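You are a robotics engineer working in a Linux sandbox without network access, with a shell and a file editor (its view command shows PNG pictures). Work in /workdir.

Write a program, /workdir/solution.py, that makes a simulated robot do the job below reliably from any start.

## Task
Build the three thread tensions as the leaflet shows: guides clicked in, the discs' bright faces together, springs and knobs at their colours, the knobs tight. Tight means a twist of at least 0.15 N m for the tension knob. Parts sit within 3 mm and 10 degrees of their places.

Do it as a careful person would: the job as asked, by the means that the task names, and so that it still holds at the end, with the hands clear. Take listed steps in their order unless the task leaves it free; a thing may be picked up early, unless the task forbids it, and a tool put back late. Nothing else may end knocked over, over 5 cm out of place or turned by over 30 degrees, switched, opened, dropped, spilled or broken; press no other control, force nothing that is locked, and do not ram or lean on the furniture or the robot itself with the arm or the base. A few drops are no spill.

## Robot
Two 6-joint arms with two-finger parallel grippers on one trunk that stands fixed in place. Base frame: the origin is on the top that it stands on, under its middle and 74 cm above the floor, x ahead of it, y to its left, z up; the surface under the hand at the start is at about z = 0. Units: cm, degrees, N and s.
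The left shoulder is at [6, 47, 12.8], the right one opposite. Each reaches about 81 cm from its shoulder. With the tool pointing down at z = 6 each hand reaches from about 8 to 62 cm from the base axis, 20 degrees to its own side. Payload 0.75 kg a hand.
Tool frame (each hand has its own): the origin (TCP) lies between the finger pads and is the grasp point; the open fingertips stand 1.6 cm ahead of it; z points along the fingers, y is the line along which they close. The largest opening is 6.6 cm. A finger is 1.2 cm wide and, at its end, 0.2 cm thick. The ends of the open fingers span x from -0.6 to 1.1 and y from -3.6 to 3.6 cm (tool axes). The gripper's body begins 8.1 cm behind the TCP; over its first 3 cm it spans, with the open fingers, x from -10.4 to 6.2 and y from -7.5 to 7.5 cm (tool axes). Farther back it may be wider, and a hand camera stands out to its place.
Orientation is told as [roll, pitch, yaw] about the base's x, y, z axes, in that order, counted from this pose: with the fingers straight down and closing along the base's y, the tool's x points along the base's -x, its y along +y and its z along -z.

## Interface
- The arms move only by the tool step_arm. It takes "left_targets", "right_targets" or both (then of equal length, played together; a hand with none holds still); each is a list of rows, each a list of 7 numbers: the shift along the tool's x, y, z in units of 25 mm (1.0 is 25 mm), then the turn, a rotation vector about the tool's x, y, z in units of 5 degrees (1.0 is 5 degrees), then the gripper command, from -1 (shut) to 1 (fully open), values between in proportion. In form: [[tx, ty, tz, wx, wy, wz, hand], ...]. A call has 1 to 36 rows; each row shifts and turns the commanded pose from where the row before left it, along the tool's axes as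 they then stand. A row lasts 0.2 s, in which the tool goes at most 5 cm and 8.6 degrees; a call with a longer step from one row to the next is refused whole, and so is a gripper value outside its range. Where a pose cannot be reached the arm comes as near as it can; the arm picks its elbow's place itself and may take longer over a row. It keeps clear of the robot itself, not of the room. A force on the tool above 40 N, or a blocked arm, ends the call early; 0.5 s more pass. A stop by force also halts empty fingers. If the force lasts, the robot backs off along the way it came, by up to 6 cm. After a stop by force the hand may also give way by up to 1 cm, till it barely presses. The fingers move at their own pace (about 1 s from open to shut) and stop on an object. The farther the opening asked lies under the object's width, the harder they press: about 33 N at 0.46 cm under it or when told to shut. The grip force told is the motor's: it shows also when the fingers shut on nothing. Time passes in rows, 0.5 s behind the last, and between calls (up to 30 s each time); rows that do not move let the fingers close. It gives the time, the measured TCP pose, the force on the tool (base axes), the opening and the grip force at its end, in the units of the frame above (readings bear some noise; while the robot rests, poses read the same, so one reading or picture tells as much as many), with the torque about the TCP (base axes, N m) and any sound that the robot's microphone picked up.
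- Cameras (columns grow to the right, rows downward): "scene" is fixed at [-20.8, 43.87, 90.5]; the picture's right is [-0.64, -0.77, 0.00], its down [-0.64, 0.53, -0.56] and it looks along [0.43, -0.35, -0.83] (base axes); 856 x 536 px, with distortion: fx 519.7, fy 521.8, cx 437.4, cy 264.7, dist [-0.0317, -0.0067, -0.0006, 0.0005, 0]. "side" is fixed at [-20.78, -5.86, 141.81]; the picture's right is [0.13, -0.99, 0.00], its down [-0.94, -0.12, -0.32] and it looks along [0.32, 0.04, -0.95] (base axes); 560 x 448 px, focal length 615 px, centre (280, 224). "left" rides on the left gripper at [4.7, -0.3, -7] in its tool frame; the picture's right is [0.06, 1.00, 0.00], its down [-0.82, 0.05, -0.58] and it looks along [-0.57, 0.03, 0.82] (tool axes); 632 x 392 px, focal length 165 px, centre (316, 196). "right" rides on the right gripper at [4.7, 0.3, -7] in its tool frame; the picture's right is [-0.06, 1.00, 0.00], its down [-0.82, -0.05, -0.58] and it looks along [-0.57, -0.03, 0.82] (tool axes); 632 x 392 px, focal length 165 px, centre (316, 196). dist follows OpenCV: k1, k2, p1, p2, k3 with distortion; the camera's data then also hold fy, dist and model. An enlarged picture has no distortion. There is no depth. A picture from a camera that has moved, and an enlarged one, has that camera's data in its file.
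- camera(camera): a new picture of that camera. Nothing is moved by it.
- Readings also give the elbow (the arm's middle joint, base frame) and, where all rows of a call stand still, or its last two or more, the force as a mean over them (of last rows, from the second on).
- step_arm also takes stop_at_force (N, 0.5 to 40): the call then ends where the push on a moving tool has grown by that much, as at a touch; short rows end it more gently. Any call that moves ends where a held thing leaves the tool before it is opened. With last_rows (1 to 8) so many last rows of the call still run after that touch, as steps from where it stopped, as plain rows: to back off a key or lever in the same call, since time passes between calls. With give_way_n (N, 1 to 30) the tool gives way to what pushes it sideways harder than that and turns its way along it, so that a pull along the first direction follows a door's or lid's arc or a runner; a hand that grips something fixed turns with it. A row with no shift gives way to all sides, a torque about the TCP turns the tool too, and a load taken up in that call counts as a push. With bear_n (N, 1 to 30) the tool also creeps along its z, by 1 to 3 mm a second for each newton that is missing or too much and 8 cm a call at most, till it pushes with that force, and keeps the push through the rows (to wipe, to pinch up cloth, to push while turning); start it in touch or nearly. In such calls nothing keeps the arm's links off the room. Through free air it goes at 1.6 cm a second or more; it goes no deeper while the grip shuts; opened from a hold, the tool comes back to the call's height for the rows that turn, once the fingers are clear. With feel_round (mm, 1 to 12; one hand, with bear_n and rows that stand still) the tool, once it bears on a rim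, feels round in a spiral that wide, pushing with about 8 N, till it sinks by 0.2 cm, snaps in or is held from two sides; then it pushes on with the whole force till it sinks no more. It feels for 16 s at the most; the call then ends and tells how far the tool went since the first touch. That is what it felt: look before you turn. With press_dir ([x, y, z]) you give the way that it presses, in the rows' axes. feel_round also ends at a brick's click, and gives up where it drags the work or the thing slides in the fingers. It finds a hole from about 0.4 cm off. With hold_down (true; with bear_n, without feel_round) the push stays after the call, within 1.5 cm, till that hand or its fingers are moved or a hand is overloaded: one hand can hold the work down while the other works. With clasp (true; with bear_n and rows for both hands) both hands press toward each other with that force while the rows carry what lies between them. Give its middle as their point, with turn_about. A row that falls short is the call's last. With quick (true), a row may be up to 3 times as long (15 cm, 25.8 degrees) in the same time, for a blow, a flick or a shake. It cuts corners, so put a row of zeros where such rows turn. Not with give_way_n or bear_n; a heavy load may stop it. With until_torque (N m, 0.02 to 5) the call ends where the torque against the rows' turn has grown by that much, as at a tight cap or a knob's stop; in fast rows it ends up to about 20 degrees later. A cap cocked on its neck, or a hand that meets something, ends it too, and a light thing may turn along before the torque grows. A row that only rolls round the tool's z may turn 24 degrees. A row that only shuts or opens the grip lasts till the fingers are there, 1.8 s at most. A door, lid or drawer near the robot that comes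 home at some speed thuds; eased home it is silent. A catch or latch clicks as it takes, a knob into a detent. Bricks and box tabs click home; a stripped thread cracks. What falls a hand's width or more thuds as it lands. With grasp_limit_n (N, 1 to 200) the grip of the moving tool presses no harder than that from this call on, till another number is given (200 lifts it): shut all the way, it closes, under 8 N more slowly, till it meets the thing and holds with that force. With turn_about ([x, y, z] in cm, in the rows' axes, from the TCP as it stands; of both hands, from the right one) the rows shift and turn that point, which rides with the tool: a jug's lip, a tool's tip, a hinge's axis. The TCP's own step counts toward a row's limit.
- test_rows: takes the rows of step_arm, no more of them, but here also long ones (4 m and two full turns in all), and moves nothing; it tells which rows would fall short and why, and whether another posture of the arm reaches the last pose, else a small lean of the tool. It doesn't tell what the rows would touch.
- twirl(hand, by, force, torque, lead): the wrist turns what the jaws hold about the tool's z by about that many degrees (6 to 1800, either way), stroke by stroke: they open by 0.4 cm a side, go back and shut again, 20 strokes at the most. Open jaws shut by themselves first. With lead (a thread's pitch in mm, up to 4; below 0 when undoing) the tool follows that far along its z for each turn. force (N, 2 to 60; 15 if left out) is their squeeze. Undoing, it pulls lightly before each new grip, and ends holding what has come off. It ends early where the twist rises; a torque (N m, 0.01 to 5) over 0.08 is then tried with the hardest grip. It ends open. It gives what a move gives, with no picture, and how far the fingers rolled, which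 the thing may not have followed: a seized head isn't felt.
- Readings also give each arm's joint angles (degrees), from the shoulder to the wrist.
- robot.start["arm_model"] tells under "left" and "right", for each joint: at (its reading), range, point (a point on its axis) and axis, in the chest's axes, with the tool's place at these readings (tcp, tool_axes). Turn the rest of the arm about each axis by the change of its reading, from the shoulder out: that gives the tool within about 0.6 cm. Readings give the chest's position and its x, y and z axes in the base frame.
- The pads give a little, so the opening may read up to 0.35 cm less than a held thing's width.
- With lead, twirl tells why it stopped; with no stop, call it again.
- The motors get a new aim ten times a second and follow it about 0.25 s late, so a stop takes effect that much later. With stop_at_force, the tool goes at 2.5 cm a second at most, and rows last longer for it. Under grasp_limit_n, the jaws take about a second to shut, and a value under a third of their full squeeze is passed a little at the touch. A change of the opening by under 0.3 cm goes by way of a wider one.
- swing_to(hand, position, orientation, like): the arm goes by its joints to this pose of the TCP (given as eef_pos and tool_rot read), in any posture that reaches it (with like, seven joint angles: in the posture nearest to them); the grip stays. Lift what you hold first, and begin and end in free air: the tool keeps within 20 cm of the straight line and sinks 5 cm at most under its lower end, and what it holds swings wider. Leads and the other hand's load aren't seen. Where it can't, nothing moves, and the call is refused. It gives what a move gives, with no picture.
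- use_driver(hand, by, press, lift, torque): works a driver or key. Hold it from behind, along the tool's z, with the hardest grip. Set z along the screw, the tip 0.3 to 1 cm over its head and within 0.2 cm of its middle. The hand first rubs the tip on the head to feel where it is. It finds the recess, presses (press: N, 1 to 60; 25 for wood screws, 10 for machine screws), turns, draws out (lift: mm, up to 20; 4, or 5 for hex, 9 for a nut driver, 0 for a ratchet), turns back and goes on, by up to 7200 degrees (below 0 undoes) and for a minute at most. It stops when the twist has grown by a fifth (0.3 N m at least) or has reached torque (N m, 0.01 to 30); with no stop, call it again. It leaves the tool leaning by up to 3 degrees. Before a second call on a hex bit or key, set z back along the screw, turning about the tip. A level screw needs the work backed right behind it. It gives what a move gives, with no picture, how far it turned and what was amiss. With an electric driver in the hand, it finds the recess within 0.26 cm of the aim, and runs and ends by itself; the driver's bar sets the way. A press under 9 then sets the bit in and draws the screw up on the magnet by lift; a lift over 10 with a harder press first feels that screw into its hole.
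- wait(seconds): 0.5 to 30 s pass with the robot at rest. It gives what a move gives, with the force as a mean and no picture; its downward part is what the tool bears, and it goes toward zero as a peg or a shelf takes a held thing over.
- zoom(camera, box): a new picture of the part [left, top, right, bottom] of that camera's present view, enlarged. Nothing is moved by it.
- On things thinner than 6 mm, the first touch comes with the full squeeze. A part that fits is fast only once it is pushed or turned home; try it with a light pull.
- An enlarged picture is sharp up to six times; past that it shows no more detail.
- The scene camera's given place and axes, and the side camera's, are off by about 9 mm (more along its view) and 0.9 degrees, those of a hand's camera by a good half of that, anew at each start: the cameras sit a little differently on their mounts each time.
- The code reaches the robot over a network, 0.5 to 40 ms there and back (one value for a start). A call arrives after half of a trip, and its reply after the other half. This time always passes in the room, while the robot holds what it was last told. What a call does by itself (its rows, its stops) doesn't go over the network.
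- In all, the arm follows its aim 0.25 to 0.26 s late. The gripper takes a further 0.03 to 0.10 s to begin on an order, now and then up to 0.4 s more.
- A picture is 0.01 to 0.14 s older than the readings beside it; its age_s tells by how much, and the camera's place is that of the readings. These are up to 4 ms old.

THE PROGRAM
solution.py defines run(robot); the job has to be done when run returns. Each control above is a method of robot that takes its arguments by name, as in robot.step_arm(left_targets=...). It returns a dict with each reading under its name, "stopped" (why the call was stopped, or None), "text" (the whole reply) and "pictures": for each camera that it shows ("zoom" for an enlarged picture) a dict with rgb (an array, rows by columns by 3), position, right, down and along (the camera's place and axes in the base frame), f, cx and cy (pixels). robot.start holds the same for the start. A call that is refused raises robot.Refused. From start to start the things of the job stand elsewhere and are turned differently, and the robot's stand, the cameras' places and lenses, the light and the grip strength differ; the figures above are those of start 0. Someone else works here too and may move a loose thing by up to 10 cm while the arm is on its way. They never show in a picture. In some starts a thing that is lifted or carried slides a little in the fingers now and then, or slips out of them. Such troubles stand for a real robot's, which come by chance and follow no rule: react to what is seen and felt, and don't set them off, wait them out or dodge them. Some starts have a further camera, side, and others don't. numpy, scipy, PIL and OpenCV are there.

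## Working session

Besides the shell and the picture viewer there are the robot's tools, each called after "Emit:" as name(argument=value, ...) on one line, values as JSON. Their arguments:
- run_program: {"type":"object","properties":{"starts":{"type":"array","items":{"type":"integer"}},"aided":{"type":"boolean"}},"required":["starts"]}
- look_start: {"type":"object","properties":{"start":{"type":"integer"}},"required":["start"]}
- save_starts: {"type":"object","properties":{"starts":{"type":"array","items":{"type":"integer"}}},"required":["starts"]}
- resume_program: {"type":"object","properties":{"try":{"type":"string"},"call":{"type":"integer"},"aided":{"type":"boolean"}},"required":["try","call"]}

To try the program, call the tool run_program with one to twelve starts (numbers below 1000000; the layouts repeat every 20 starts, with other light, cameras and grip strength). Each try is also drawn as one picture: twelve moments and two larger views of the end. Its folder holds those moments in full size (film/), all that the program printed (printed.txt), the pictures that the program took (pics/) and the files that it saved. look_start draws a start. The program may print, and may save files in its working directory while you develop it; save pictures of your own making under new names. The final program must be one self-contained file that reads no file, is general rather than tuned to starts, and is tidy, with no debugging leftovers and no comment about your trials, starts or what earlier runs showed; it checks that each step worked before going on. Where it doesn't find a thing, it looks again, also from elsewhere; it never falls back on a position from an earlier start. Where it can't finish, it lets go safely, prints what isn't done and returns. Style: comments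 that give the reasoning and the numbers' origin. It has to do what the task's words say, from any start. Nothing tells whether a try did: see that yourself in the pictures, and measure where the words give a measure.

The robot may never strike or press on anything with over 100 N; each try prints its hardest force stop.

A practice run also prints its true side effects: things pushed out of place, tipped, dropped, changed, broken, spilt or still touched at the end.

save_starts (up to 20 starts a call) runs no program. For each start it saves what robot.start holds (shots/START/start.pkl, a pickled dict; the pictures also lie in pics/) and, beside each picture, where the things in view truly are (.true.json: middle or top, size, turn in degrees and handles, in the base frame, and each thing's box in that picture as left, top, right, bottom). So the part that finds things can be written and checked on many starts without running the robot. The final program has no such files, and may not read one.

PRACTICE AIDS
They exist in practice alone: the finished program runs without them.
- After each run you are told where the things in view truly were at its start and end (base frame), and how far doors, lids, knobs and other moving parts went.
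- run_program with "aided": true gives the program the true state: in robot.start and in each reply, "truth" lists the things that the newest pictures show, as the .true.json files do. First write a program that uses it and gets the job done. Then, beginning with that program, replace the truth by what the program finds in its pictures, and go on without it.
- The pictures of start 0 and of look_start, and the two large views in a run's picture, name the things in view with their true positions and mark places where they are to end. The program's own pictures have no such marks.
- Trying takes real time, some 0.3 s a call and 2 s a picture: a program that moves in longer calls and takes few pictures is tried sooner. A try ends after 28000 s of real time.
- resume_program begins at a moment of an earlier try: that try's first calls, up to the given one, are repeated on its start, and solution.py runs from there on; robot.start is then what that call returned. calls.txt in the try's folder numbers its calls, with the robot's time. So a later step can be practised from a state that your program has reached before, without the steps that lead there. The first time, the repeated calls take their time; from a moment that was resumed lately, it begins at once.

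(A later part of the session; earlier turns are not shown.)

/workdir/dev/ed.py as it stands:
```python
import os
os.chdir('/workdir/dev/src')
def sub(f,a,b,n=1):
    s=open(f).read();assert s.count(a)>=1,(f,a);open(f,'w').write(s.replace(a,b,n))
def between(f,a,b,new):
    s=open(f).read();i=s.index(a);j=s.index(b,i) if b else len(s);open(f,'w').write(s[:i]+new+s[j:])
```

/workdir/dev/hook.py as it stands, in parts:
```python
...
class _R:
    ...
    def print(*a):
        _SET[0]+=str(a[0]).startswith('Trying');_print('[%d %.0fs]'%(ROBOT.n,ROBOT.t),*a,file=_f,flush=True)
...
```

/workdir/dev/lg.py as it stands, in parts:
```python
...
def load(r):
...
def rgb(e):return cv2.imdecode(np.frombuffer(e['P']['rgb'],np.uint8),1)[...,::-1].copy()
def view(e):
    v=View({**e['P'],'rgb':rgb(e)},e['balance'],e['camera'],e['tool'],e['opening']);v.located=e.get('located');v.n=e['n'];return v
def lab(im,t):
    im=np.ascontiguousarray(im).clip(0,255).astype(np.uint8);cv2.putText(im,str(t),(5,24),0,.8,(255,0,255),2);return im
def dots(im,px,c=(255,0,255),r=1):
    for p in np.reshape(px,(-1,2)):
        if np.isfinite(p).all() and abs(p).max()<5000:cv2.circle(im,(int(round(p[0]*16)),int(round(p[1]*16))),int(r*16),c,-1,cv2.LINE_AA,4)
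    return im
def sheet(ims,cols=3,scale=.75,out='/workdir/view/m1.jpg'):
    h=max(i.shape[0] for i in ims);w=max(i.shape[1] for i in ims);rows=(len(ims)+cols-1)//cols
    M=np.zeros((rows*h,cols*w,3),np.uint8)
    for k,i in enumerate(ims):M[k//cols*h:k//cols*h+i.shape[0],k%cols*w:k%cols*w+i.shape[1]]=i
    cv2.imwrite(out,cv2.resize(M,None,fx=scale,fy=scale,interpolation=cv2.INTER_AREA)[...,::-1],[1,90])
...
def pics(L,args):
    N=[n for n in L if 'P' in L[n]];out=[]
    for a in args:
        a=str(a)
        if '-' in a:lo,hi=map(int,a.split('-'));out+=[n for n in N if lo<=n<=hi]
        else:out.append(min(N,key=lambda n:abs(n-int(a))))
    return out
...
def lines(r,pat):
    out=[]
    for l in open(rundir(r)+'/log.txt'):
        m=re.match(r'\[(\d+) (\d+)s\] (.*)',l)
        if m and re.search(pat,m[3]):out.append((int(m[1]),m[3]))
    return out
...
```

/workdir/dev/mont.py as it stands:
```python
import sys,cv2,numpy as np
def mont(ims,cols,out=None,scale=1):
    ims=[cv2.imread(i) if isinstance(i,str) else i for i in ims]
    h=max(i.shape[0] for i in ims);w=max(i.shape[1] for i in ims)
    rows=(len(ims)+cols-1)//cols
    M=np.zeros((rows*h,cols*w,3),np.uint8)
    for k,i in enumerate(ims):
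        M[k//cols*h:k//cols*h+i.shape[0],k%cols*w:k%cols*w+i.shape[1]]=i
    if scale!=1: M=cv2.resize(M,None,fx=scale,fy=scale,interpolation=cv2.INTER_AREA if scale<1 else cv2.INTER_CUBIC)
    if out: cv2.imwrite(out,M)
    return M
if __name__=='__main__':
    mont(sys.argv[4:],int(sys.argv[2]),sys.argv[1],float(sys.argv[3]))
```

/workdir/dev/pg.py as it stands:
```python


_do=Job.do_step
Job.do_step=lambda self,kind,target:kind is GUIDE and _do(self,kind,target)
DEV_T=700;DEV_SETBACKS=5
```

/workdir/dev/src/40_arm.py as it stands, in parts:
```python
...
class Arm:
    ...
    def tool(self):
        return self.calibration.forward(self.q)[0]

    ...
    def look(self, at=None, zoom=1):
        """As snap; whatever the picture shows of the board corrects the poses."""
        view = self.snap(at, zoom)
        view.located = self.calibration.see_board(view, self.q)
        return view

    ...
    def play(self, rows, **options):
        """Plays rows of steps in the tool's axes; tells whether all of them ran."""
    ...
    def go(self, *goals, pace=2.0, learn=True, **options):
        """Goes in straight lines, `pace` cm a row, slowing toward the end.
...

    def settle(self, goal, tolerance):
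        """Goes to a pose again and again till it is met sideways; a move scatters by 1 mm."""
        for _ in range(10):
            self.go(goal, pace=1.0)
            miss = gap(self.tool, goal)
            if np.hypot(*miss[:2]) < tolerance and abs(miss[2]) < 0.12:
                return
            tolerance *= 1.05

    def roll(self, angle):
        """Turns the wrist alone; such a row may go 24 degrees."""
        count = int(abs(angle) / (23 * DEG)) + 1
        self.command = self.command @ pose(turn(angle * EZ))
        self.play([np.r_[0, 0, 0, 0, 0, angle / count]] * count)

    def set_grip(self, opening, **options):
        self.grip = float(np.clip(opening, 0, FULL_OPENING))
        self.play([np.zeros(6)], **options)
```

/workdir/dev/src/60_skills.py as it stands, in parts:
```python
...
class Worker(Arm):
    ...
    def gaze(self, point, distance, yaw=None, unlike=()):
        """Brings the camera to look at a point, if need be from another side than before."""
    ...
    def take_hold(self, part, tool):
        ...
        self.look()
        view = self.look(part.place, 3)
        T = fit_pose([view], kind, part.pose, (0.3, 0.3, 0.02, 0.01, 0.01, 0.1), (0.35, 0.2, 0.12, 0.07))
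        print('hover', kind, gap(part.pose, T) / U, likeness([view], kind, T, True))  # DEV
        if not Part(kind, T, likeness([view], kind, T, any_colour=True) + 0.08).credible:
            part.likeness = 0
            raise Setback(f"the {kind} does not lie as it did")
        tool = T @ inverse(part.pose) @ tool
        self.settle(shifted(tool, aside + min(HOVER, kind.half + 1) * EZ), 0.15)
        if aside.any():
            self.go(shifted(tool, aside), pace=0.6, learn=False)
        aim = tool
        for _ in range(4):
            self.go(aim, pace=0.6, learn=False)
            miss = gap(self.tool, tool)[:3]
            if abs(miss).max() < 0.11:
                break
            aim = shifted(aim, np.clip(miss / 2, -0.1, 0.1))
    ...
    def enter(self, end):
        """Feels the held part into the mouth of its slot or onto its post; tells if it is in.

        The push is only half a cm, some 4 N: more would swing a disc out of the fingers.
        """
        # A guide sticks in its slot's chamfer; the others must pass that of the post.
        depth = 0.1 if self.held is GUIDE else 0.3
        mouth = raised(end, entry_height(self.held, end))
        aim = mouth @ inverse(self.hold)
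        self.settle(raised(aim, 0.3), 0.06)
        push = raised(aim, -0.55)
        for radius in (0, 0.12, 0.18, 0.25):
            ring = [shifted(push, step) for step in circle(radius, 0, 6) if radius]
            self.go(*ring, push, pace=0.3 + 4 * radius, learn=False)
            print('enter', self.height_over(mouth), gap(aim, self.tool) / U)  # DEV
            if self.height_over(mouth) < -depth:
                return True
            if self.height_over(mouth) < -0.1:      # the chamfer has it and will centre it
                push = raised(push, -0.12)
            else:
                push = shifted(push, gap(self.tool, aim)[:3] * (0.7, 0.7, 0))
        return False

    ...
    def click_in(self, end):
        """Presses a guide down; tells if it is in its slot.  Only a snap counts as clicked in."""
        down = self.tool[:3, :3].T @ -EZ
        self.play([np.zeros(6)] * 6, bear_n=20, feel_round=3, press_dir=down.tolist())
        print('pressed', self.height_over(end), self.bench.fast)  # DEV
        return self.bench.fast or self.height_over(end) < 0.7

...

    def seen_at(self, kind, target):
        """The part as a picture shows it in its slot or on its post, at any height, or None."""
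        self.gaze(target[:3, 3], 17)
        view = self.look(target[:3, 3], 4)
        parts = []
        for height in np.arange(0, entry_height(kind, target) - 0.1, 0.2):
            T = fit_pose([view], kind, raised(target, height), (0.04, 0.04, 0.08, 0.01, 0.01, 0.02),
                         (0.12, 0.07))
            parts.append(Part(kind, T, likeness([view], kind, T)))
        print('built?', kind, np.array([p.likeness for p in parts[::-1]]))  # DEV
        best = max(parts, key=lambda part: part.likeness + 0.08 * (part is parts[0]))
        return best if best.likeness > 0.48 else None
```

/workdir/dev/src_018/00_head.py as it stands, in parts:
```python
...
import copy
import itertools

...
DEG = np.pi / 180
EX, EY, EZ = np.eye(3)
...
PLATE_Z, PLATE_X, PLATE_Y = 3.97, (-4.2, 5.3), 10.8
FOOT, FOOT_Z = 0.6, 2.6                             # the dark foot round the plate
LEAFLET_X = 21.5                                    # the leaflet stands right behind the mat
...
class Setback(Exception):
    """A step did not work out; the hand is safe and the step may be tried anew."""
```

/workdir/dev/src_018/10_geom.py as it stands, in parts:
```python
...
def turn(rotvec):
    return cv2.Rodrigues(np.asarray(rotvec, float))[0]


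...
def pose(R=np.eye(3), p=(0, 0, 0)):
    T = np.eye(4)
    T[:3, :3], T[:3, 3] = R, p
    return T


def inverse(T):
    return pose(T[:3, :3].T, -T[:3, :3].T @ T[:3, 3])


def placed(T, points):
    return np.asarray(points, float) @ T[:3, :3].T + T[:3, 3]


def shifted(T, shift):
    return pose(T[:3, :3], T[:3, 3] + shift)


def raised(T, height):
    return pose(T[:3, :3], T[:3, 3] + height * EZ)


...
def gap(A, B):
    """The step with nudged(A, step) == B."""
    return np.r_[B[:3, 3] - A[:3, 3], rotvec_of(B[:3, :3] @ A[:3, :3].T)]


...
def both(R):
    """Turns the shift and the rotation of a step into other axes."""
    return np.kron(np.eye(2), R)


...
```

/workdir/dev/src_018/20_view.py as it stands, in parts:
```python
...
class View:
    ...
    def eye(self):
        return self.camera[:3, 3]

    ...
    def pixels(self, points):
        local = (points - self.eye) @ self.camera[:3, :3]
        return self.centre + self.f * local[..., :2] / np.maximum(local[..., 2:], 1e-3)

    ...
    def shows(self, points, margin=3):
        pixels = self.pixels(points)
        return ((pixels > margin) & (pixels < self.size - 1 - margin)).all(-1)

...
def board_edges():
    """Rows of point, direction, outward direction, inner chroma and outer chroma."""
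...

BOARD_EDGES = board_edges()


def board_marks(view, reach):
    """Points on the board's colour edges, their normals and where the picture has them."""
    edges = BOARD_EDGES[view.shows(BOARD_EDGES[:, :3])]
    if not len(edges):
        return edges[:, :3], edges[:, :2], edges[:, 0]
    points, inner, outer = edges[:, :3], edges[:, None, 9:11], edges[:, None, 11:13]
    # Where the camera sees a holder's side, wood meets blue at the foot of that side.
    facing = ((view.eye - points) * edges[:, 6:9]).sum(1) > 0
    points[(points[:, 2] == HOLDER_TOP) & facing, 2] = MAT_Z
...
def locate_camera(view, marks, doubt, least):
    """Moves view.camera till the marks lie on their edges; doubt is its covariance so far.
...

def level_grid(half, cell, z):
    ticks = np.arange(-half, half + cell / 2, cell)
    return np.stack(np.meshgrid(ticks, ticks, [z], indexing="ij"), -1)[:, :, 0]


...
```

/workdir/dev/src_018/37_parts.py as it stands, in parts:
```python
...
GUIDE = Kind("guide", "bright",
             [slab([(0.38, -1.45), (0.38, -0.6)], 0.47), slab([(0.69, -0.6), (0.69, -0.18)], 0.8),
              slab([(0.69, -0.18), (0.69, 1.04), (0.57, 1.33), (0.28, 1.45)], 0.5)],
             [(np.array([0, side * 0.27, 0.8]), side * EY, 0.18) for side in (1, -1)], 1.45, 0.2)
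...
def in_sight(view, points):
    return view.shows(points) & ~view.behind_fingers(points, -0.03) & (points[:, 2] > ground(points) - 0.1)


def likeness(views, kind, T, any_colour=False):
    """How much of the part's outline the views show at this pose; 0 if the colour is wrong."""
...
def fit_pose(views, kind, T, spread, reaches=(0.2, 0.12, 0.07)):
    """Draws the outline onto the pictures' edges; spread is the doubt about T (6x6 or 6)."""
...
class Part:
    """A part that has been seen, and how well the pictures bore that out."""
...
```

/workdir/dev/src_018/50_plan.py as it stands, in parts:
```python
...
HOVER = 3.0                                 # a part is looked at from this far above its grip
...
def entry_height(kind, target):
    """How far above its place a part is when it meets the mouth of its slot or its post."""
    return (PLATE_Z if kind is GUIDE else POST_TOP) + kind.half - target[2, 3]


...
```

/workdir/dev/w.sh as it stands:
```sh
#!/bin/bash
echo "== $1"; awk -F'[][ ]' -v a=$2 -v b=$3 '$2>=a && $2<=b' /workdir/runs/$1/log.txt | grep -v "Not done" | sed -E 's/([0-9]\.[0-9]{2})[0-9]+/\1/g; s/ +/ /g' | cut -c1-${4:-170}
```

```bash
cd /workdir; cat > /tmp/e2.py <<'EOF'
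import sys;sys.path.insert(0,'/workdir/dev')
from ed import *
between('40_arm.py','    def settle(','    def roll(','''    def settle(self, goal, tolerance):
        """Goes to a pose again and again till it is met sideways; a move scatters by 1 mm.

        Returns False if something holds the hand up.
        """
        friction, heights = copy.deepcopy(self.friction), [np.inf] * 2
        for _ in range(10):
            self.go(goal, pace=1.0)
            miss = gap(goal, self.tool)
            if np.hypot(*miss[:2]) < tolerance and abs(miss[2]) < 0.12:
                break
            if miss[2] > max(0.3, heights[-2] - 0.1):
                self.friction = friction        # taken for friction, it would be pushed ever harder
                return False
            heights.append(miss[2])
            tolerance *= 1.05
        return True

''')
sub('60_skills.py','''        self.settle(shifted(tool, aside + min(HOVER, kind.half + 1) * EZ), 0.15)
''','''        if not self.settle(shifted(tool, aside + min(HOVER, kind.half + 1) * EZ), 0.15):
            part.likeness = 0
            raise Setback(f"the hand does not get down to the {kind}")
''')
sub('60_skills.py','''        self.settle(raised(aim, 0.3), 0.06)
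''','''        if not self.settle(raised(aim, 0.3), 0.06):
            raise Setback(f"something is in the way of the {self.held}")
''')
sub('60_skills.py','''        down = self.tool[:3, :3].T @ -EZ
        self.play([np.zeros(6)] * 6, bear_n=20, feel_round=3, press_dir=down.tolist())
''','''        if not self.bench.fast:
            down = self.tool[:3, :3].T @ -EZ
            self.play([np.zeros(6)] * 6, bear_n=20, feel_round=3, press_dir=down.tolist())
''')
between('60_skills.py','    def seen_at(',None,'''    def seen_at(self, kind, target):
        """The part as a picture shows it in its slot or on its post, at any height, or None."""
        views = []
        for _ in range(2):
            self.gaze(target[:3, 3], 17, unlike=views)
            self.look()
            views, parts = [self.look(target[:3, 3], 4)], []
            for height in np.arange(0, entry_height(kind, target) - 0.1, 0.2):
                T = fit_pose(views, kind, raised(target, height),
                             (0.04, 0.04, 0.08, 0.01, 0.01, 0.02), (0.12, 0.07))
                parts.append(Part(kind, T, likeness(views, kind, T)))
            print('built?', kind, np.array([p.likeness for p in parts[::-1]]))  # DEV
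            # A mirroring guide shows about half of its outline, an empty slot a quarter of it.
            if max(part.likeness for part in parts) > (0.36 if kind is GUIDE else 0.48):
                return max(parts, key=lambda part: part.likeness + 0.08 * (part is parts[0]))
        return None


''')
EOF
python3 /tmp/e2.py; bash dev/build.sh pg.py
```

```text
(no output)
```

Emit:
run_program(starts=[45,5,11,56,25,18], aided=true)

```text
start 45: the program ran to its end; ended at 271 s after 127 calls; force stops 0; side effects: none; picture: runs/019_start45/film.png
truly, at the start (base frame, cm): tension disc middle [16.5, 6.5, 2.3], turned -90.0 degrees; tension disc middle [23.0, 6.5, 2.3], turned -90.0 degrees; spring seat middle [29.5, 6.5, 2.5], turned -90.0 degrees; tension spring middle [29.5, -31.3, 2.9], turned -90.0 degrees; tension disc middle [16.5, 12.3, 2.3], turned -90.0 degrees; tension disc middle [23.0, 12.3, 2.3], turned -90.0 degrees; spring seat middle [29.5, 12.3, 2.5], turned -90.0 degrees; tension spring middle [29.5, -37.1, 2.9], turned -90.0 degrees; tension disc middle [16.5, 18.1, 2.3], turned -90.0 degrees; tension disc middle [23.0, 18.1, 2.3], turned -90.0 degrees; spring seat middle [29.5, 18.1, 2.5], turned -90.0 degrees; tension spring middle [29.5, -25.5, 2.9], turned -90.0 degrees; tension knob middle [23.9, -44.0, 1.1], turned 162.0 degrees; thread guide middle [7.3, -26.1, 1.5], turned -107.0 degrees; tension knob middle [22.5, -25.5, 2.4], turned -90.0 degrees; thread guide middle [12.2, -30.1, 2.8], turned -164.0 degrees
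truly, at the end (base frame, cm): tension disc middle [16.5, 6.5, 2.3], turned -90.0 degrees; tension disc middle [23.0, 6.5, 2.3], turned -90.0 degrees; spring seat middle [29.5, 6.5, 2.5], turned -90.0 degrees; tension spring middle [29.5, -31.3, 2.9], turned -90.0 degrees; tension disc middle [16.5, 12.3, 2.3], turned -90.0 degrees; tension disc middle [23.0, 12.3, 2.3], turned -90.0 degrees; spring seat middle [29.5, 12.3, 2.5], turned -90.0 degrees; tension spring middle [29.5, -37.1, 2.9], turned -90.0 degrees; tension disc middle [16.5, 18.1, 2.3], turned -90.0 degrees; tension disc middle [23.0, 18.1, 2.3], turned -90.0 degrees; spring seat middle [29.5, 18.1, 2.5], turned -90.0 degrees; tension spring middle [29.5, -25.5, 2.9], turned -90.0 degrees; tension knob middle [23.9, -44.0, 1.1], turned 162.0 degrees; thread guide middle [24.0, -2.5, 4.5], turned -90.0 degrees; tension knob middle [22.5, -25.5, 2.4], turned -90.0 degrees; thread guide middle [24.0, -9.5, 4.5], turned -90.0 degrees

start 5: the program ran to its end; ended at 701 s after 237 calls; force stops 0; side effects: none; picture: runs/019_start5/film.png
truly, at the start (base frame, cm): tension disc middle [16.5, 6.5, 2.3], turned -90.0 degrees; tension disc middle [23.0, 6.5, 2.3], turned -90.0 degrees; spring seat middle [29.5, 6.5, 2.5], turned -90.0 degrees; tension spring middle [29.5, -31.3, 2.9], turned -90.0 degrees; tension disc middle [16.5, 12.3, 2.3], turned -90.0 degrees; tension disc middle [23.0, 12.3, 2.3], turned -90.0 degrees; spring seat middle [29.5, 12.3, 2.5], turned -90.0 degrees; tension spring middle [29.5, -37.1, 2.9], turned -90.0 degrees; tension disc middle [16.5, 18.1, 2.3], turned -90.0 degrees; tension disc middle [23.0, 18.1, 2.3], turned -90.0 degrees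; spring seat middle [29.5, 18.1, 2.5], turned -90.0 degrees; tension spring middle [29.5, -25.5, 2.9], turned -90.0 degrees; tension knob middle [23.9, -44.0, 1.1], turned 162.0 degrees; thread guide middle [7.3, -26.1, 1.5], turned -107.0 degrees; tension knob middle [22.5, -25.5, 2.4], turned -90.0 degrees; thread guide middle [12.2, -30.1, 2.8], turned -164.0 degrees
truly, at the end (base frame, cm): tension disc middle [16.5, 6.5, 2.3], turned -90.0 degrees; tension disc middle [23.0, 6.5, 2.3], turned -90.0 degrees; spring seat middle [29.5, 6.5, 2.5], turned -90.0 degrees; tension spring middle [29.5, -31.3, 2.9], turned -90.0 degrees; tension disc middle [16.5, 12.3, 2.3], turned -90.0 degrees; tension disc middle [23.0, 12.3, 2.3], turned -90.0 degrees; spring seat middle [29.5, 12.3, 2.5], turned -90.0 degrees; tension spring middle [29.5, -37.1, 2.9], turned -90.0 degrees; tension disc middle [16.5, 18.1, 2.3], turned -90.0 degrees; tension disc middle [23.0, 18.1, 2.3], turned -90.0 degrees; spring seat middle [29.5, 18.1, 2.5], turned -90.0 degrees; tension spring middle [29.5, -25.5, 2.9], turned -90.0 degrees; tension knob middle [23.9, -44.0, 1.1], turned 162.0 degrees; thread guide middle [23.8, -2.9, 4.5], turned -93.0 degrees; tension knob middle [22.5, -25.5, 2.4], turned -90.0 degrees; thread guide middle [23.5, -9.9, 4.5], turned -93.0 degrees
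  pre=self.q.copy();r=old(self,*a,**k);after(self,r,pre,a,k);return r
                        ~~~^^^^^^^^^^^^^
  File "solution.py", line 983, in look
    view = self.snap(at, zoom)
  File "solution.py", line 1868, in new
    pre=self.q.copy();r=old(self,*a,**k);after(self,r,pre,a,k);return r
                        ~~~^^^^^^^^^^^^^
  File "solution.py", line 967, in snap
    picture = self.robot.camera(camera=self.side)["pictures"][self.side]
              ~~~~~~~~~~~~~~~~~^^^^^^^^^^^^^^^^^^
  File "solution.py", line 1875, in g
    if s.t>DEV_T or _SET[0]>DEV_SETBACKS:raise RuntimeError('dev cap')
                                         ^^^^^^^^^^^^^^^^^^^^^^^^^^^^^
RuntimeError: dev cap

start 11: the program ran to its end; ended at 387 s after 170 calls; force stops 0; side effects: none; picture: runs/019_start11/film.png
truly, at the start (base frame, cm): tension disc middle [11.5, 21.5, 2.3], turned -90.0 degrees; tension disc middle [18.0, 21.5, 2.3], turned -90.0 degrees; spring seat middle [24.5, 21.5, 2.5], turned -90.0 degrees; tension spring middle [24.5, -16.3, 2.9], turned -90.0 degrees; tension disc middle [11.5, 27.3, 2.3], turned -90.0 degrees; tension disc middle [18.0, 27.3, 2.3], turned -90.0 degrees; spring seat middle [24.5, 27.3, 2.5], turned -90.0 degrees; tension spring middle [24.5, -22.1, 2.9], turned -90.0 degrees; tension disc middle [11.5, 33.1, 2.3], turned -90.0 degrees; tension disc middle [18.0, 33.1, 2.3], turned -90.0 degrees; spring seat middle [24.5, 33.1, 2.5], turned -90.0 degrees; tension spring middle [24.5, -10.5, 2.9], turned -90.0 degrees; tension knob middle [19.3, -25.1, 2.4], turned 82.0 degrees; thread guide middle [3.7, -12.2, 1.5], turned -1.0 degrees; tension knob middle [17.5, -10.5, 2.4], turned -90.0 degrees; thread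 guide middle [3.7, -13.7, 0.4], turned 120.0 degrees
truly, at the end (base frame, cm): tension disc middle [11.5, 21.5, 2.3], turned -90.0 degrees; tension disc middle [18.0, 21.5, 2.3], turned -90.0 degrees; spring seat middle [24.5, 21.5, 2.5], turned -90.0 degrees; tension spring middle [24.5, -16.3, 2.9], turned -90.0 degrees; tension disc middle [11.5, 27.3, 2.3], turned -90.0 degrees; tension disc middle [18.0, 27.3, 2.3], turned -90.0 degrees; spring seat middle [24.5, 27.3, 2.5], turned -90.0 degrees; tension spring middle [24.5, -22.1, 2.9], turned -90.0 degrees; tension disc middle [11.5, 33.1, 2.3], turned -90.0 degrees; tension disc middle [18.0, 33.1, 2.3], turned -90.0 degrees; spring seat middle [24.5, 33.1, 2.5], turned -90.0 degrees; tension spring middle [24.5, -10.5, 2.9], turned -90.0 degrees; tension knob middle [19.3, -25.1, 2.4], turned 82.0 degrees; thread guide middle [19.0, 12.5, 4.5], turned -90.0 degrees; tension knob middle [17.5, -10.5, 2.4], turned -90.0 degrees; thread guide middle [19.0, -1.5, 4.5], turned -90.0 degrees

start 56: the program ran to its end; ended at 342 s after 164 calls; force stops 0; side effects: none; picture: runs/019_start56/film.png
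truly, at the start (base frame, cm): tension disc middle [26.5, 21.5, 2.3], turned -90.0 degrees; tension disc middle [33.0, 21.5, 2.3], turned -90.0 degrees; spring seat middle [39.5, 21.5, 2.5], turned -90.0 degrees; tension spring middle [39.5, -16.3, 2.9], turned -90.0 degrees; tension disc middle [26.5, 27.3, 2.3], turned -90.0 degrees; tension disc middle [33.0, 27.3, 2.3], turned -90.0 degrees; spring seat middle [39.5, 27.3, 2.5], turned -90.0 degrees; tension spring middle [39.5, -22.1, 2.9], turned -90.0 degrees; tension disc middle [26.5, 33.1, 2.3], turned -90.0 degrees; tension disc middle [33.0, 33.1, 2.3], turned -90.0 degrees; spring seat middle [39.5, 33.1, 2.5], turned -90.0 degrees; tension spring middle [39.5, -10.5, 2.9], turned -90.0 degrees; tension knob middle [32.5, -31.9, 1.1], turned -99.0 degrees; thread guide middle [22.6, -11.9, 2.8], turned -135.0 degrees; tension knob middle [32.5, -10.5, 2.4], turned -90.0 degrees; thread guide middle [19.7, -19.9, 1.5], turned 165.0 degrees
truly, at the end (base frame, cm): tension disc middle [26.5, 21.5, 2.3], turned -90.0 degrees; tension disc middle [33.0, 21.5, 2.3], turned -90.0 degrees; spring seat middle [39.5, 21.5, 2.5], turned -90.0 degrees; tension spring middle [39.5, -16.3, 2.9], turned -90.0 degrees; tension disc middle [26.5, 27.3, 2.3], turned -90.0 degrees; tension disc middle [33.0, 27.3, 2.3], turned -90.0 degrees; spring seat middle [39.5, 27.3, 2.5], turned -90.0 degrees; tension spring middle [39.5, -22.1, 2.9], turned -90.0 degrees; tension disc middle [26.5, 33.1, 2.3], turned -90.0 degrees; tension disc middle [33.0, 33.1, 2.3], turned -90.0 degrees; spring seat middle [39.5, 33.1, 2.5], turned -90.0 degrees; tension spring middle [39.5, -10.5, 2.9], turned -90.0 degrees; tension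 knob middle [32.5, -31.9, 1.1], turned -99.0 degrees; thread guide middle [34.0, 12.5, 4.5], turned -90.0 degrees; tension knob middle [32.5, -10.5, 2.4], turned -90.0 degrees; thread guide middle [34.0, 5.5, 4.5], turned 90.0 degrees

start 25: the program ran to its end; ended at 702 s after 232 calls; force stops 0; side effects: none; picture: runs/019_start25/film.png
truly, at the start (base frame, cm): tension disc middle [16.5, 6.5, 2.3], turned -90.0 degrees; tension disc middle [23.0, 6.5, 2.3], turned -90.0 degrees; spring seat middle [29.5, 6.5, 2.5], turned -90.0 degrees; tension spring middle [29.5, -31.3, 2.9], turned -90.0 degrees; tension disc middle [16.5, 12.3, 2.3], turned -90.0 degrees; tension disc middle [23.0, 12.3, 2.3], turned -90.0 degrees; spring seat middle [29.5, 12.3, 2.5], turned -90.0 degrees; tension spring middle [29.5, -37.1, 2.9], turned -90.0 degrees; tension disc middle [16.5, 18.1, 2.3], turned -90.0 degrees; tension disc middle [23.0, 18.1, 2.3], turned -90.0 degrees; spring seat middle [29.5, 18.1, 2.5], turned -90.0 degrees; tension spring middle [29.5, -25.5, 2.9], turned -90.0 degrees; tension knob middle [23.9, -44.0, 1.1], turned 162.0 degrees; thread guide middle [7.3, -26.1, 1.5], turned -107.0 degrees; tension knob middle [22.5, -25.5, 2.4], turned -90.0 degrees; thread guide middle [12.2, -30.1, 2.8], turned -164.0 degrees
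truly, at the end (base frame, cm): tension disc middle [16.5, 6.5, 2.3], turned -90.0 degrees; tension disc middle [23.0, 6.5, 2.3], turned -90.0 degrees; spring seat middle [29.5, 6.5, 2.5], turned -90.0 degrees; tension spring middle [29.5, -31.3, 2.9], turned -90.0 degrees; tension disc middle [16.5, 12.3, 2.3], turned -90.0 degrees; tension disc middle [23.0, 12.3, 2.3], turned -90.0 degrees; spring seat middle [29.5, 12.3, 2.5], turned -90.0 degrees; tension spring middle [29.5, -37.1, 2.9], turned -90.0 degrees; tension disc middle [16.5, 18.1, 2.3], turned -90.0 degrees; tension disc middle [23.0, 18.1, 2.3], turned -90.0 degrees; spring seat middle [29.5, 18.1, 2.5], turned -90.0 degrees; tension spring middle [29.5, -25.5, 2.9], turned -90.0 degrees; tension knob middle [23.9, -44.0, 1.1], turned 162.0 degrees; thread guide middle [23.9, -2.7, 4.5], turned -92.0 degrees; tension knob middle [22.5, -25.5, 2.4], turned -90.0 degrees; thread guide middle [23.7, -9.7, 4.5], turned -92.0 degrees
  pre=self.q.copy();r=old(self,*a,**k);after(self,r,pre,a,k);return r
                        ~~~^^^^^^^^^^^^^
  File "solution.py", line 983, in look
    view = self.snap(at, zoom)
  File "solution.py", line 1868, in new
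    pre=self.q.copy();r=old(self,*a,**k);after(self,r,pre,a,k);return r
                        ~~~^^^^^^^^^^^^^
  File "solution.py", line 967, in snap
    picture = self.robot.camera(camera=self.side)["pictures"][self.side]
              ~~~~~~~~~~~~~~~~~^^^^^^^^^^^^^^^^^^
  File "solution.py", line 1875, in g
    if s.t>DEV_T or _SET[0]>DEV_SETBACKS:raise RuntimeError('dev cap')
                                         ^^^^^^^^^^^^^^^^^^^^^^^^^^^^^
RuntimeError: dev cap

start 18: the program ran to its end; ended at 336 s after 157 calls; force stops 0; side effects: none; picture: runs/019_start18/film.png
truly, at the start (base frame, cm): tension disc middle [21.5, 11.5, 2.3], turned -90.0 degrees; tension disc middle [28.0, 11.5, 2.3], turned -90.0 degrees; spring seat middle [34.5, 11.5, 2.5], turned -90.0 degrees; tension spring middle [34.5, -26.3, 2.9], turned -90.0 degrees; tension disc middle [21.5, 17.3, 2.3], turned -90.0 degrees; tension disc middle [28.0, 17.3, 2.3], turned -90.0 degrees; spring seat middle [34.5, 17.3, 2.5], turned -90.0 degrees; tension spring middle [34.5, -32.1, 2.9], turned -90.0 degrees; tension disc middle [21.5, 23.1, 2.3], turned -90.0 degrees; tension disc middle [28.0, 23.1, 2.3], turned -90.0 degrees; spring seat middle [34.5, 23.1, 2.5], turned -90.0 degrees; tension spring middle [34.5, -20.5, 2.9], turned -90.0 degrees; tension knob middle [25.5, -40.5, 1.1], turned -120.0 degrees; thread guide middle [14.1, -20.4, 0.4], turned -116.0 degrees; tension knob middle [29.9, -21.1, 2.4], turned 150.0 degrees; thread guide middle [15.5, -28.0, 1.5], turned 124.0 degrees
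truly, at the end (base frame, cm): tension disc middle [21.5, 11.5, 2.3], turned -90.0 degrees; tension disc middle [28.0, 11.5, 2.3], turned -90.0 degrees; spring seat middle [34.5, 11.5, 2.5], turned -90.0 degrees; tension spring middle [34.5, -26.3, 2.9], turned -90.0 degrees; tension disc middle [21.5, 17.3, 2.3], turned -90.0 degrees; tension disc middle [28.0, 17.3, 2.3], turned -90.0 degrees; spring seat middle [34.5, 17.3, 2.5], turned -90.0 degrees; tension spring middle [34.5, -32.1, 2.9], turned -90.0 degrees; tension disc middle [21.5, 23.1, 2.3], turned -90.0 degrees; tension disc middle [28.0, 23.1, 2.3], turned -90.0 degrees; spring seat middle [34.5, 23.1, 2.5], turned -90.0 degrees; tension spring middle [34.5, -20.5, 2.9], turned -90.0 degrees; tension knob middle [25.5, -40.5, 1.1], turned -120.0 degrees; thread guide middle [29.0, -11.5, 4.5], turned -90.0 degrees; tension knob middle [29.9, -21.1, 2.4], turned 150.0 degrees; thread guide middle [29.0, 2.5, 4.5], turned 90.0 degrees
```

```bash
cd /workdir; for s in 5 25; do bash dev/w.sh 019_start$s 95 2000 | head -60; done; grep -h "Trying\|Giving" runs/019_start{45,11,56,18}/log.txt
```

```text
== 019_start5
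[96 222s] hold [ 0.15 -0. 1.8 ] [-0.07 -0. 0. 0.04 -0.53 -0.05] 0.55
[96 222s] slid [-0.07 -0.01 0.03 0.2 -3.42 -0.11] 0.58
[102 230s] enter -0.45 [ 0.04 0.16 -0.46 0.33 -0.07 0.1 ]
[103 232s] pressed -0.05 True
[109 239s] built? bright guide [0.29 0.31 0.53 0.72 0.72]
[115 250s] inspected bright guide [-11.98 -26.51 1.45] 0.64 [-12.04 -26.53 1.46] 0.63
[115 250s] plan bright guide [-12.04 -26.53 1.46] [0.01 0.01 1. ] 0.63 right [-0.21 -0.46 -0.86] None
[120 260s] hover bright guide [ 0.05 0.01 -0. 0.05 -0.35 2.28] 0.70
[125 267s] at grip [ 0.03 0.1 0.03 0.25 -0.22 -0.3 ]
[126 268s] gripped 0.49 0.5 [ 0.02 0.09 0.05 0.19 -0.11 -0.35]
[131 280s] hold [ 0.01 -0. 1.8 ] [-0.08 -0. -0.01 0.01 0.41 -0.11] 0.0
[131 280s] slid [ 0.04 0. 0.38 -0.05 22.33 0.04] 0.26
[133 283s] enter -0.50 [-0.05 0. -0.51 0.11 -0.01 0.06]
[134 285s] pressed -0.08 True
[140 293s] built? bright guide [-0.07 -0.09 -0.11 -0.1 -0.09]
[143 298s] built? bright guide [0.11 0.11 0.16 0.21 0.21]
[143 298s] Trying again: the bright guide is not seen at its place.
[148 302s] built? bright guide [0.1 0.12 0.22 0.23 0.24]
[151 307s] built? bright guide [-0.08 -0.06 -0.08 -0.08 -0.08]
[157 316s] inspected bright guide [-16.44 -27.74 1.45] 0.34 [0. 0. 0.] 0
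[167 361s] inspected bright guide [ 2.86 -7.65 5.42] 0.60 [ 3.55 -7.61 5.41] 0.37
[173 369s] inspected bright guide [-3.92 -8.6 4.37] 0.56 [-3.69 -8.6 4.37] 0.39
[181 404s] inspected bright guide [ 3.1 -0.32 5.42] 0.67 [ 3.04 -0.63 5.42] 0.25
[191 473s] inspected bright guide [-3.71 -5.51 4.37] 0.53 [-4.06 -5.46 4.37] 0.36
[197 480s] inspected bright guide [-3.53 -1.36 4.37] 0.55 [-3.79 -1.37 4.36] 0.36
[203 487s] inspected bright guide [-3.45 0.09 4.37] 0.61 [-3.89 1.56 4.37] 0.36
[227 653s] inspected bright guide [-11.53 -27.99 0.4 ] 0.33 [-13.03 -27.82 1.45] 0.09
[236 696s] inspected bright guide [ -3.94 -10.3 5.42] 0.60 [-4.19 -9.04 4.36] 0.40
[237 701s] Traceback (most recent call last):
[237 701s] real time 1032 cpu 272
== 019_start25
[100 221s] built? bright guide [0.25 0.27 0.51 0.68 0.68]
[106 232s] inspected bright guide [-11.98 -26.5 1.45] 0.64 [-12.05 -26.52 1.46] 0.57
[106 232s] plan bright guide [-12.05 -26.52 1.46] [0.01 0. 1. ] 0.57 right [-0.19 -0.47 -0.86] None
[111 242s] hover bright guide [ 0.13 -0.03 -0. -0.12 -0.55 2.3 ] 0.65
[114 247s] at grip [ 0.08 0.08 -0.01 0.39 -0.06 -0.18]
[115 248s] gripped 0.48 0.5 [ 0.08 0.09 -0.01 0.39 -0.06 -0.18]
[120 260s] hold [0.07 0. 1.76] [-0.02 0.02 -0. 0.17 -0.25 -0.1 ] 0.76
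[120 260s] slid [-0.03 0.01 -0.04 0.76 -1.82 -0.15] 0.77
[122 263s] enter -0.49 [ 0.08 0.01 -0.49 -0.04 -0.22 -0.13]
[123 265s] pressed -0.07 True
[129 273s] built? bright guide [-0.08 -0.12 -0.1 -0.03 -0.06]
[132 277s] built? bright guide [0.32 0.43 0.64 0.59 0.54]
[135 282s] hover bright guide [-0.16 -0.24 0. -0.05 0.13 18.36] 0.29
[135 282s] Trying again: the bright guide does not lie as it did.
[140 289s] built? bright guide [0.25 0.26 0.26 0.03 0.16]
[143 294s] built? bright guide [-0.06 -0.05 -0.02 0.05 0.06]
[149 304s] inspected bright guide [-16.54 -27.65 1.45] 0.34 [0. 0. 0.] 0
[166 375s] inspected bright guide [ -3.88 -21.26 3.79] 0.51 [0. 0. 0.] 0
[175 412s] inspected bright guide [ -6.06 -32.98 0.4 ] 0.34 [ -5.29 -33.01 0.41] 0.25
[181 421s] inspected bright guide [ -4.2 -21.89 2.95] 0.52 [ -4.26 -21.98 2.95] 0.0
[210 568s] inspected bright guide [-14.89 8.54 1.45] 0.35 [-15.36 8.89 1.46] 0.22
[232 702s] Traceback (most recent call last):
[232 702s] real time 1028 cpu 213
[58 149s] Trying again: the fingers missed the bright guide.
```

```bash
cd /workdir/dev; cat > /tmp/a.py <<'EOF'
import sys;sys.path.insert(0,'/workdir/dev')
from lg import *
for r,a,b in(('019_start5',126,143),('019_start25',115,132)):
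    L=load(r)
    for n in range(a,b):
        if n not in L: print(n,'refused');continue
        e=L[n];R=e['r']
        print(n,e['name'],R.get('t'),R.get('right_eef_pos'),R.get('right_tool_rot'),R.get('right_ft_force'),R.get('right_opening'),e.get('located'),[(t['centre'],t['yaw']) for t in R.get('truth',[]) if 'guide' in t['name']][:1])
L=load('019_start5')
ims=[]
for n in pics(L,['129-143']):
    v=view(L[n]);ims.append(lab(dots(np.ascontiguousarray(v.rgb.clip(0,255).astype(np.uint8)),v.pixels(BOARD_EDGES[:,:3]),(0,255,255)),n))
sheet(ims,3,.8)
EOF
python3 /tmp/a.py
```

```text
126 step_arm 268.3 [8.58, -35.43, 3.48] [1.4, 32.4, 67.0] [-0.1, -0.2, 0.1] 0.49 None [([24.0, -2.5, 4.5], -90.0)]
127 step_arm 270.5 [8.66, -35.23, 6.81] [1.6, 31.5, 67.2] [-1.8, -0.9, 0.1] 0.49 None [([24.0, -2.5, 4.5], -90.0)]
128 step_arm 278.4 [23.85, -17.42, 11.11] [1.1, 33.4, -87.0] [-4.4, -3.7, 0.0] 0.49 None [([24.0, -2.5, 4.5], -90.0)]
129 step_arm 280.1 [24.05, -17.43, 8.62] [-3.5, 30.6, -92.6] [-1.3, -0.2, -0.9] 0.49 None [([24.0, -2.5, 4.5], -90.0)]
130 camera None None None None None True [([24.0, -2.5, 4.5], -90.0)]
131 zoom None None None None None True [([24.0, -2.5, 4.5], -90.0)]
132 step_arm 281.8 [24.22, -17.3, 7.54] [-3.0, 29.7, -91.7] [-0.4, -0.6, -0.3] 0.49 None [([24.0, -2.5, 4.5], -90.0)]
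133 step_arm 283.3 [24.14, -17.3, 6.73] [-3.3, 29.8, -92.2] [-2.4, -1.6, -2.7] 0.49 None [([24.0, -2.5, 4.5], -90.0)]
134 step_arm 285.3 [24.16, -17.25, 6.23] [-3.0, 30.3, -92.0] [-0.3, -1.9, 1.8] 0.49 None [([24.0, -2.5, 4.5], -90.0)]
135 step_arm 286.2 [24.09, -17.27, 6.23] [-3.2, 30.2, -91.9] [-2.9, -0.4, 0.8] 1.78 None [([24.0, -2.5, 4.5], -90.0)]
136 swing_to 287.0 [24.09, -17.27, 6.23] [-3.2, 30.2, -91.9] [-0.3, -0.1, 0.1] 1.78 None [([24.0, -2.5, 4.5], -90.0)]
137 step_arm 288.7 [24.13, -17.39, 9.03] [-3.0, 29.7, -91.6] [1.3, 2.5, -1.0] 1.78 None [([24.0, -2.5, 4.5], -90.0)]
138 step_arm 293.4 [21.96, -16.5, 12.64] [-2.7, -11.2, -31.2] [0.8, -0.6, 0.9] 6.61 None [([23.8, -2.9, 4.5], -93.0)]
139 camera None None None None None True [([23.8, -2.9, 4.5], -93.0)]
140 zoom None None None None None False [([23.8, -2.9, 4.5], -93.0)]
141 step_arm 298.0 [24.27, -14.65, 12.83] [-2.2, -13.6, -105.9] [1.0, 3.2, -0.6] 6.61 None [([23.8, -2.9, 4.5], -93.0)]
142 camera None None None None None False [([23.8, -2.9, 4.5], -93.0)]
115 step_arm 247.9 [8.69, -35.43, 3.41] [1.2, 32.1, 68.8] [1.2, -0.4, 0.4] 0.48 None [([24.0, -2.5, 4.5], -90.0)]
116 step_arm 250.0 [8.74, -35.36, 6.51] [1.3, 31.7, 69.1] [-0.2, -2.1, -0.7] 0.48 None [([24.0, -2.5, 4.5], -90.0)]
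117 step_arm 257.9 [23.72, -17.3, 11.08] [1.4, 32.7, -86.7] [-3.1, -2.9, -0.6] 0.48 None [([24.0, -2.5, 4.5], -90.0)]
118 step_arm 259.7 [24.11, -17.37, 8.55] [-3.5, 30.4, -92.2] [1.5, 0.5, -1.4] 0.48 None [([24.0, -2.5, 4.5], -90.0)]
119 camera None None None None None True [([24.0, -2.5, 4.5], -90.0)]
120 zoom None None None None None True [([24.0, -2.5, 4.5], -90.0)]
121 step_arm 261.2 [24.06, -17.43, 7.41] [-3.5, 30.1, -92.4] [-0.2, -0.4, -0.7] 0.48 None [([24.0, -2.5, 4.5], -90.0)]
122 step_arm 262.8 [24.18, -17.34, 6.64] [-3.1, 30.2, -92.4] [2.2, 2.3, 0.7] 0.48 None [([24.0, -2.5, 4.5], -90.0)]
123 step_arm 264.6 [24.17, -17.28, 6.14] [-2.7, 31.2, -92.3] [-0.4, -0.4, 0.4] 0.48 None [([24.0, -2.5, 4.5], -90.0)]
124 step_arm 265.6 [24.05, -17.36, 6.15] [-3.0, 31.0, -92.1] [-1.8, -1.7, 0.2] 1.81 None [([24.0, -2.5, 4.5], -90.0)]
125 swing_to 266.3 [24.0, -17.45, 6.08] [-3.0, 30.7, -91.9] [1.0, 0.3, -2.9] 1.81 None [([24.0, -2.5, 4.5], -90.0)]
126 step_arm 268.1 [24.03, -17.43, 9.27] [-2.8, 31.0, -92.1] [1.4, 0.5, -2.0] 1.81 None [([24.0, -2.5, 4.5], -90.0)]
127 step_arm 272.8 [21.07, -16.45, 13.36] [-2.6, -10.9, -31.6] [-1.2, -0.9, -1.2] 6.59 None [([23.9, -2.7, 4.5], -92.0)]
128 camera None None None None None False [([23.9, -2.7, 4.5], -92.0)]
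129 zoom None None None None None False [([23.9, -2.7, 4.5], -92.0)]
130 step_arm 277.3 [24.08, -13.75, 13.9] [-2.1, -13.4, -105.3] [-1.8, -2.6, 0.5] 6.59 None [([23.9, -2.7, 4.5], -92.0)]
131 camera None None None None None False [([23.9, -2.7, 4.5], -92.0)]
```

View /workdir/view/m1.jpg

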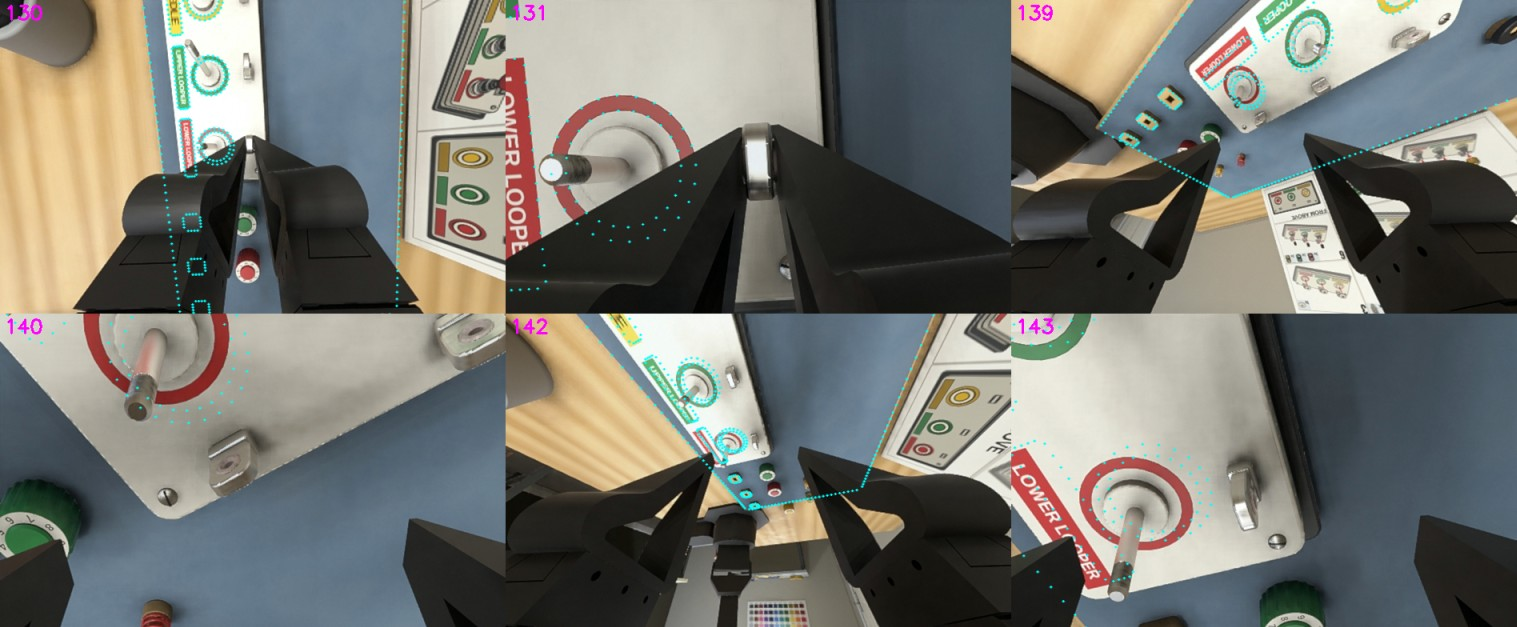

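```bash
cd /workdir; cat > /tmp/e3.py <<'EOF'
import sys;sys.path.insert(0,'/workdir/dev')
from ed import *
sub('00_head.py','''FOOT, FOOT_Z = 0.6, 2.6 ''','''PLATE = np.eye(4)                                   # it stands loose; this follows its pose
FOOT, FOOT_Z = 0.6, 2.6 ''')
sub('20_view.py','''BOARD_EDGES = board_edges()


def board_marks(view, reach):
    """Points on the board's colour edges, their normals and where the picture has them."""
    edges = BOARD_EDGES[view.shows(BOARD_EDGES[:, :3])]
''','''BOARD_EDGES = board_edges()
PRINTED = BOARD_EDGES[:, 2] == PLATE_Z


def board_marks(view, reach, which=slice(None)):
    """Points on the board's colour edges, their normals and where the picture has them."""
    edges = BOARD_EDGES.copy()
    edges[PRINTED, :3] = placed(PLATE, edges[PRINTED, :3])
    edges[PRINTED, 3:9] = edges[PRINTED, 3:9] @ both(PLATE[:3, :3]).T
    edges = edges[which][view.shows(edges[which, :3])]
''')
sub('20_view.py','''def level_grid(''','''def plate_motion(view):
    """How the plate has moved on the mat, if by no more than a cm or so; None if it isn't seen."""
    view = copy.copy(view)
    locate_camera(view, functools.partial(board_marks, which=~PRINTED),
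                  np.diag(np.repeat([0.1, 0.3 * DEG], 3)) ** 2, 30)
    by_mat = view.camera
    sliding = np.diag([0.25, 0.25, 1e-4, 1e-5, 1e-5, 0.9 * DEG]) ** 2
    if locate_camera(view, functools.partial(board_marks, which=PRINTED), sliding, 50) is None:
        return None
    return by_mat @ inverse(view.camera)


def level_grid(''')
sub('00_head.py','import itertools','import functools\nimport itertools')
EOF
python3 /tmp/e3.py; cat > dev/t_plate.py <<'EOF'
from lg import *
from multiprocessing import Pool
posts=np.array([[3.8,7,4],[0,0,4],[3.8,-7,4]])
def one(r):
    L=load(r);out=[];rng=np.random.default_rng(0);rec=[]
    for n,l in lines(r,r'^hold|^built'):
        if n-1 not in L or L[n-1]['name']!='camera':continue
        v=view(L[n-1]);PLATE[:]=np.eye(4);M=plate_motion(v)
        d=None if M is None else np.linalg.norm(placed(M,posts)-posts,axis=1).max()
        out.append(('%d'%(100*d) if d is not None else 'X%d'%n)+('' if L[n].get('located') else '?'))
        if M is not None:
            PLATE[:]=pose(turn(rng.uniform(-4,4)*DEG*EZ),np.r_[rng.uniform(-.6,.6,2),0]);M2=plate_motion(v)
            rec.append(9 if M2 is None else np.linalg.norm(placed(M2@PLATE,posts)-placed(M,posts),axis=1).max())
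    rec=np.array(rec)
    return r,' '.join(out),'| perturbed: lost %d wrong %d of %d'%((rec==9).sum(),((rec>.1)&(rec<9)).sum(),len(rec))
R=[r.split('/')[-1] for r in sorted(sum([glob.glob('/workdir/runs/%s*'%a) for a in sys.argv[1:]],[]))]
with Pool(6) as p:
    for o in p.imap(one,R):print(*o)
EOF
cd dev; nproc; time python3 t_plate.py 013 019
```

```text
2
013_start11 3 4 1? 1 4 4 3 3 3 4 4 3 1 4? 0 1 0? 2 1 9 | perturbed: lost 0 wrong 0 of 20
013_start33 3 2 1 3 4 6 1 4 4? 1 3 2 1? 2 1 X414? 0 3 4 | perturbed: lost 0 wrong 0 of 18
013_start40 X70? 2? 4 1 2 9 2 1? 2 4 2? 0 3 0 3 2 X435? 2 1 1 | perturbed: lost 0 wrong 0 of 18
013_start42 0 1 0 4 4 3? 3 4 3? 3 5 3? 0? 1 1 3 1 3 | perturbed: lost 0 wrong 0 of 18
013_start44 2 4 14? 7 1 3 3 1 8 7? 7 3? 2? 3? 3? 2 | perturbed: lost 0 wrong 1 of 16
013_start45 2 2 | perturbed: lost 0 wrong 0 of 2
013_start46 1 1 4 3 4 4 2 6 3? 2 5 6? 2? 1 1 7 8? 3 6 5 | perturbed: lost 0 wrong 0 of 20
013_start49 1? 0? 4? 5 5 5? 2 4 1 7 1 1 3 2 2 2? 1 2 3 | perturbed: lost 0 wrong 0 of 19
013_start56 3 3 5 3 3 6 2 1 3 1 1 2 2? 1 3 X405? 1 X496? 2 4 | perturbed: lost 0 wrong 0 of 18
013_start58 3 3? 0? 2 0 7 4? 0 3 3? 1 6 2? 0 1 4 1 3 5 4 | perturbed: lost 0 wrong 1 of 20
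013_start59 8 5 2 8 6 6 6 8 5 6 4 5 2? 2 1 0? 2 2 3 | perturbed: lost 0 wrong 0 of 19
013_start63 1 3 0 4 6 4? 1 3 4? 4 5 3? 2? 3 13 14? 1 1 5 | perturbed: lost 0 wrong 1 of 19
019_start11 2 5? 3 1 2? 2 2 | perturbed: lost 0 wrong 0 of 7
019_start18 9 1 1? 4 0? 1 5 | perturbed: lost 0 wrong 0 of 7
019_start25 7 1 4 4 5 53? 50 55? 52? | perturbed: lost 0 wrong 0 of 9
019_start45 1 3 4 4 1? 8 | perturbed: lost 0 wrong 0 of 6
019_start5 0 3 2 3 9 84? 83? 84? 84? | perturbed: lost 0 wrong 0 of 9
019_start56 7 2 0 1 0 1 1 2 | perturbed: lost 0 wrong 0 of 8
real	0m7.321s
user	0m12.661s
sys	0m0.874s
```

```bash
cd /workdir/dev; cat > /tmp/a.py <<'EOF'
import sys;sys.path.insert(0,'/workdir/dev')
from lg import *
ims=[];A=[]
for r in sorted(glob.glob('/workdir/runs/013*')):
    r=r.split('/')[-1];L=load(r)
    for n,l in lines(r,r'^hold|^built'):
        if n-1 not in L or L[n-1]['name']!='camera':continue
        v=view(L[n-1]);M=plate_motion(v);c=in_sight(v,BOARD_EDGES[PRINTED,:3]).sum();f=len(board_marks(v,3,PRINTED)[0])
        A.append((c,f))
        if M is None:
            print(r,n,c,f);ims.append(lab(dots(np.ascontiguousarray(v.rgb.clip(0,255).astype(np.uint8)),v.pixels(BOARD_EDGES[:,:3]),(0,255,255)),n))
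A=np.array(sorted(A));print(A[::6].T,PRINTED.sum())
sheet(ims,3,.7)
EOF
python3 /tmp/a.py
```

```text
013_start33 414 16 16
013_start40 70 22 22
013_start40 435 32 21
013_start56 405 124 30
013_start56 496 118 32
[[ 16  70  78  89  98 110 116 123 129 139 144 151 155 160 167 169 180 192 196 202 206 209 216 224 229 232 232 235 244 249 251 252 252 252 252 252]
 [ 16  69  55  81  95  86 110  95 124 112 136 124 137 148 103 153 141 178 189 179 133 178 192 127 207 190 214 216 213 167 195 207 210 214 220 231]] 252
```

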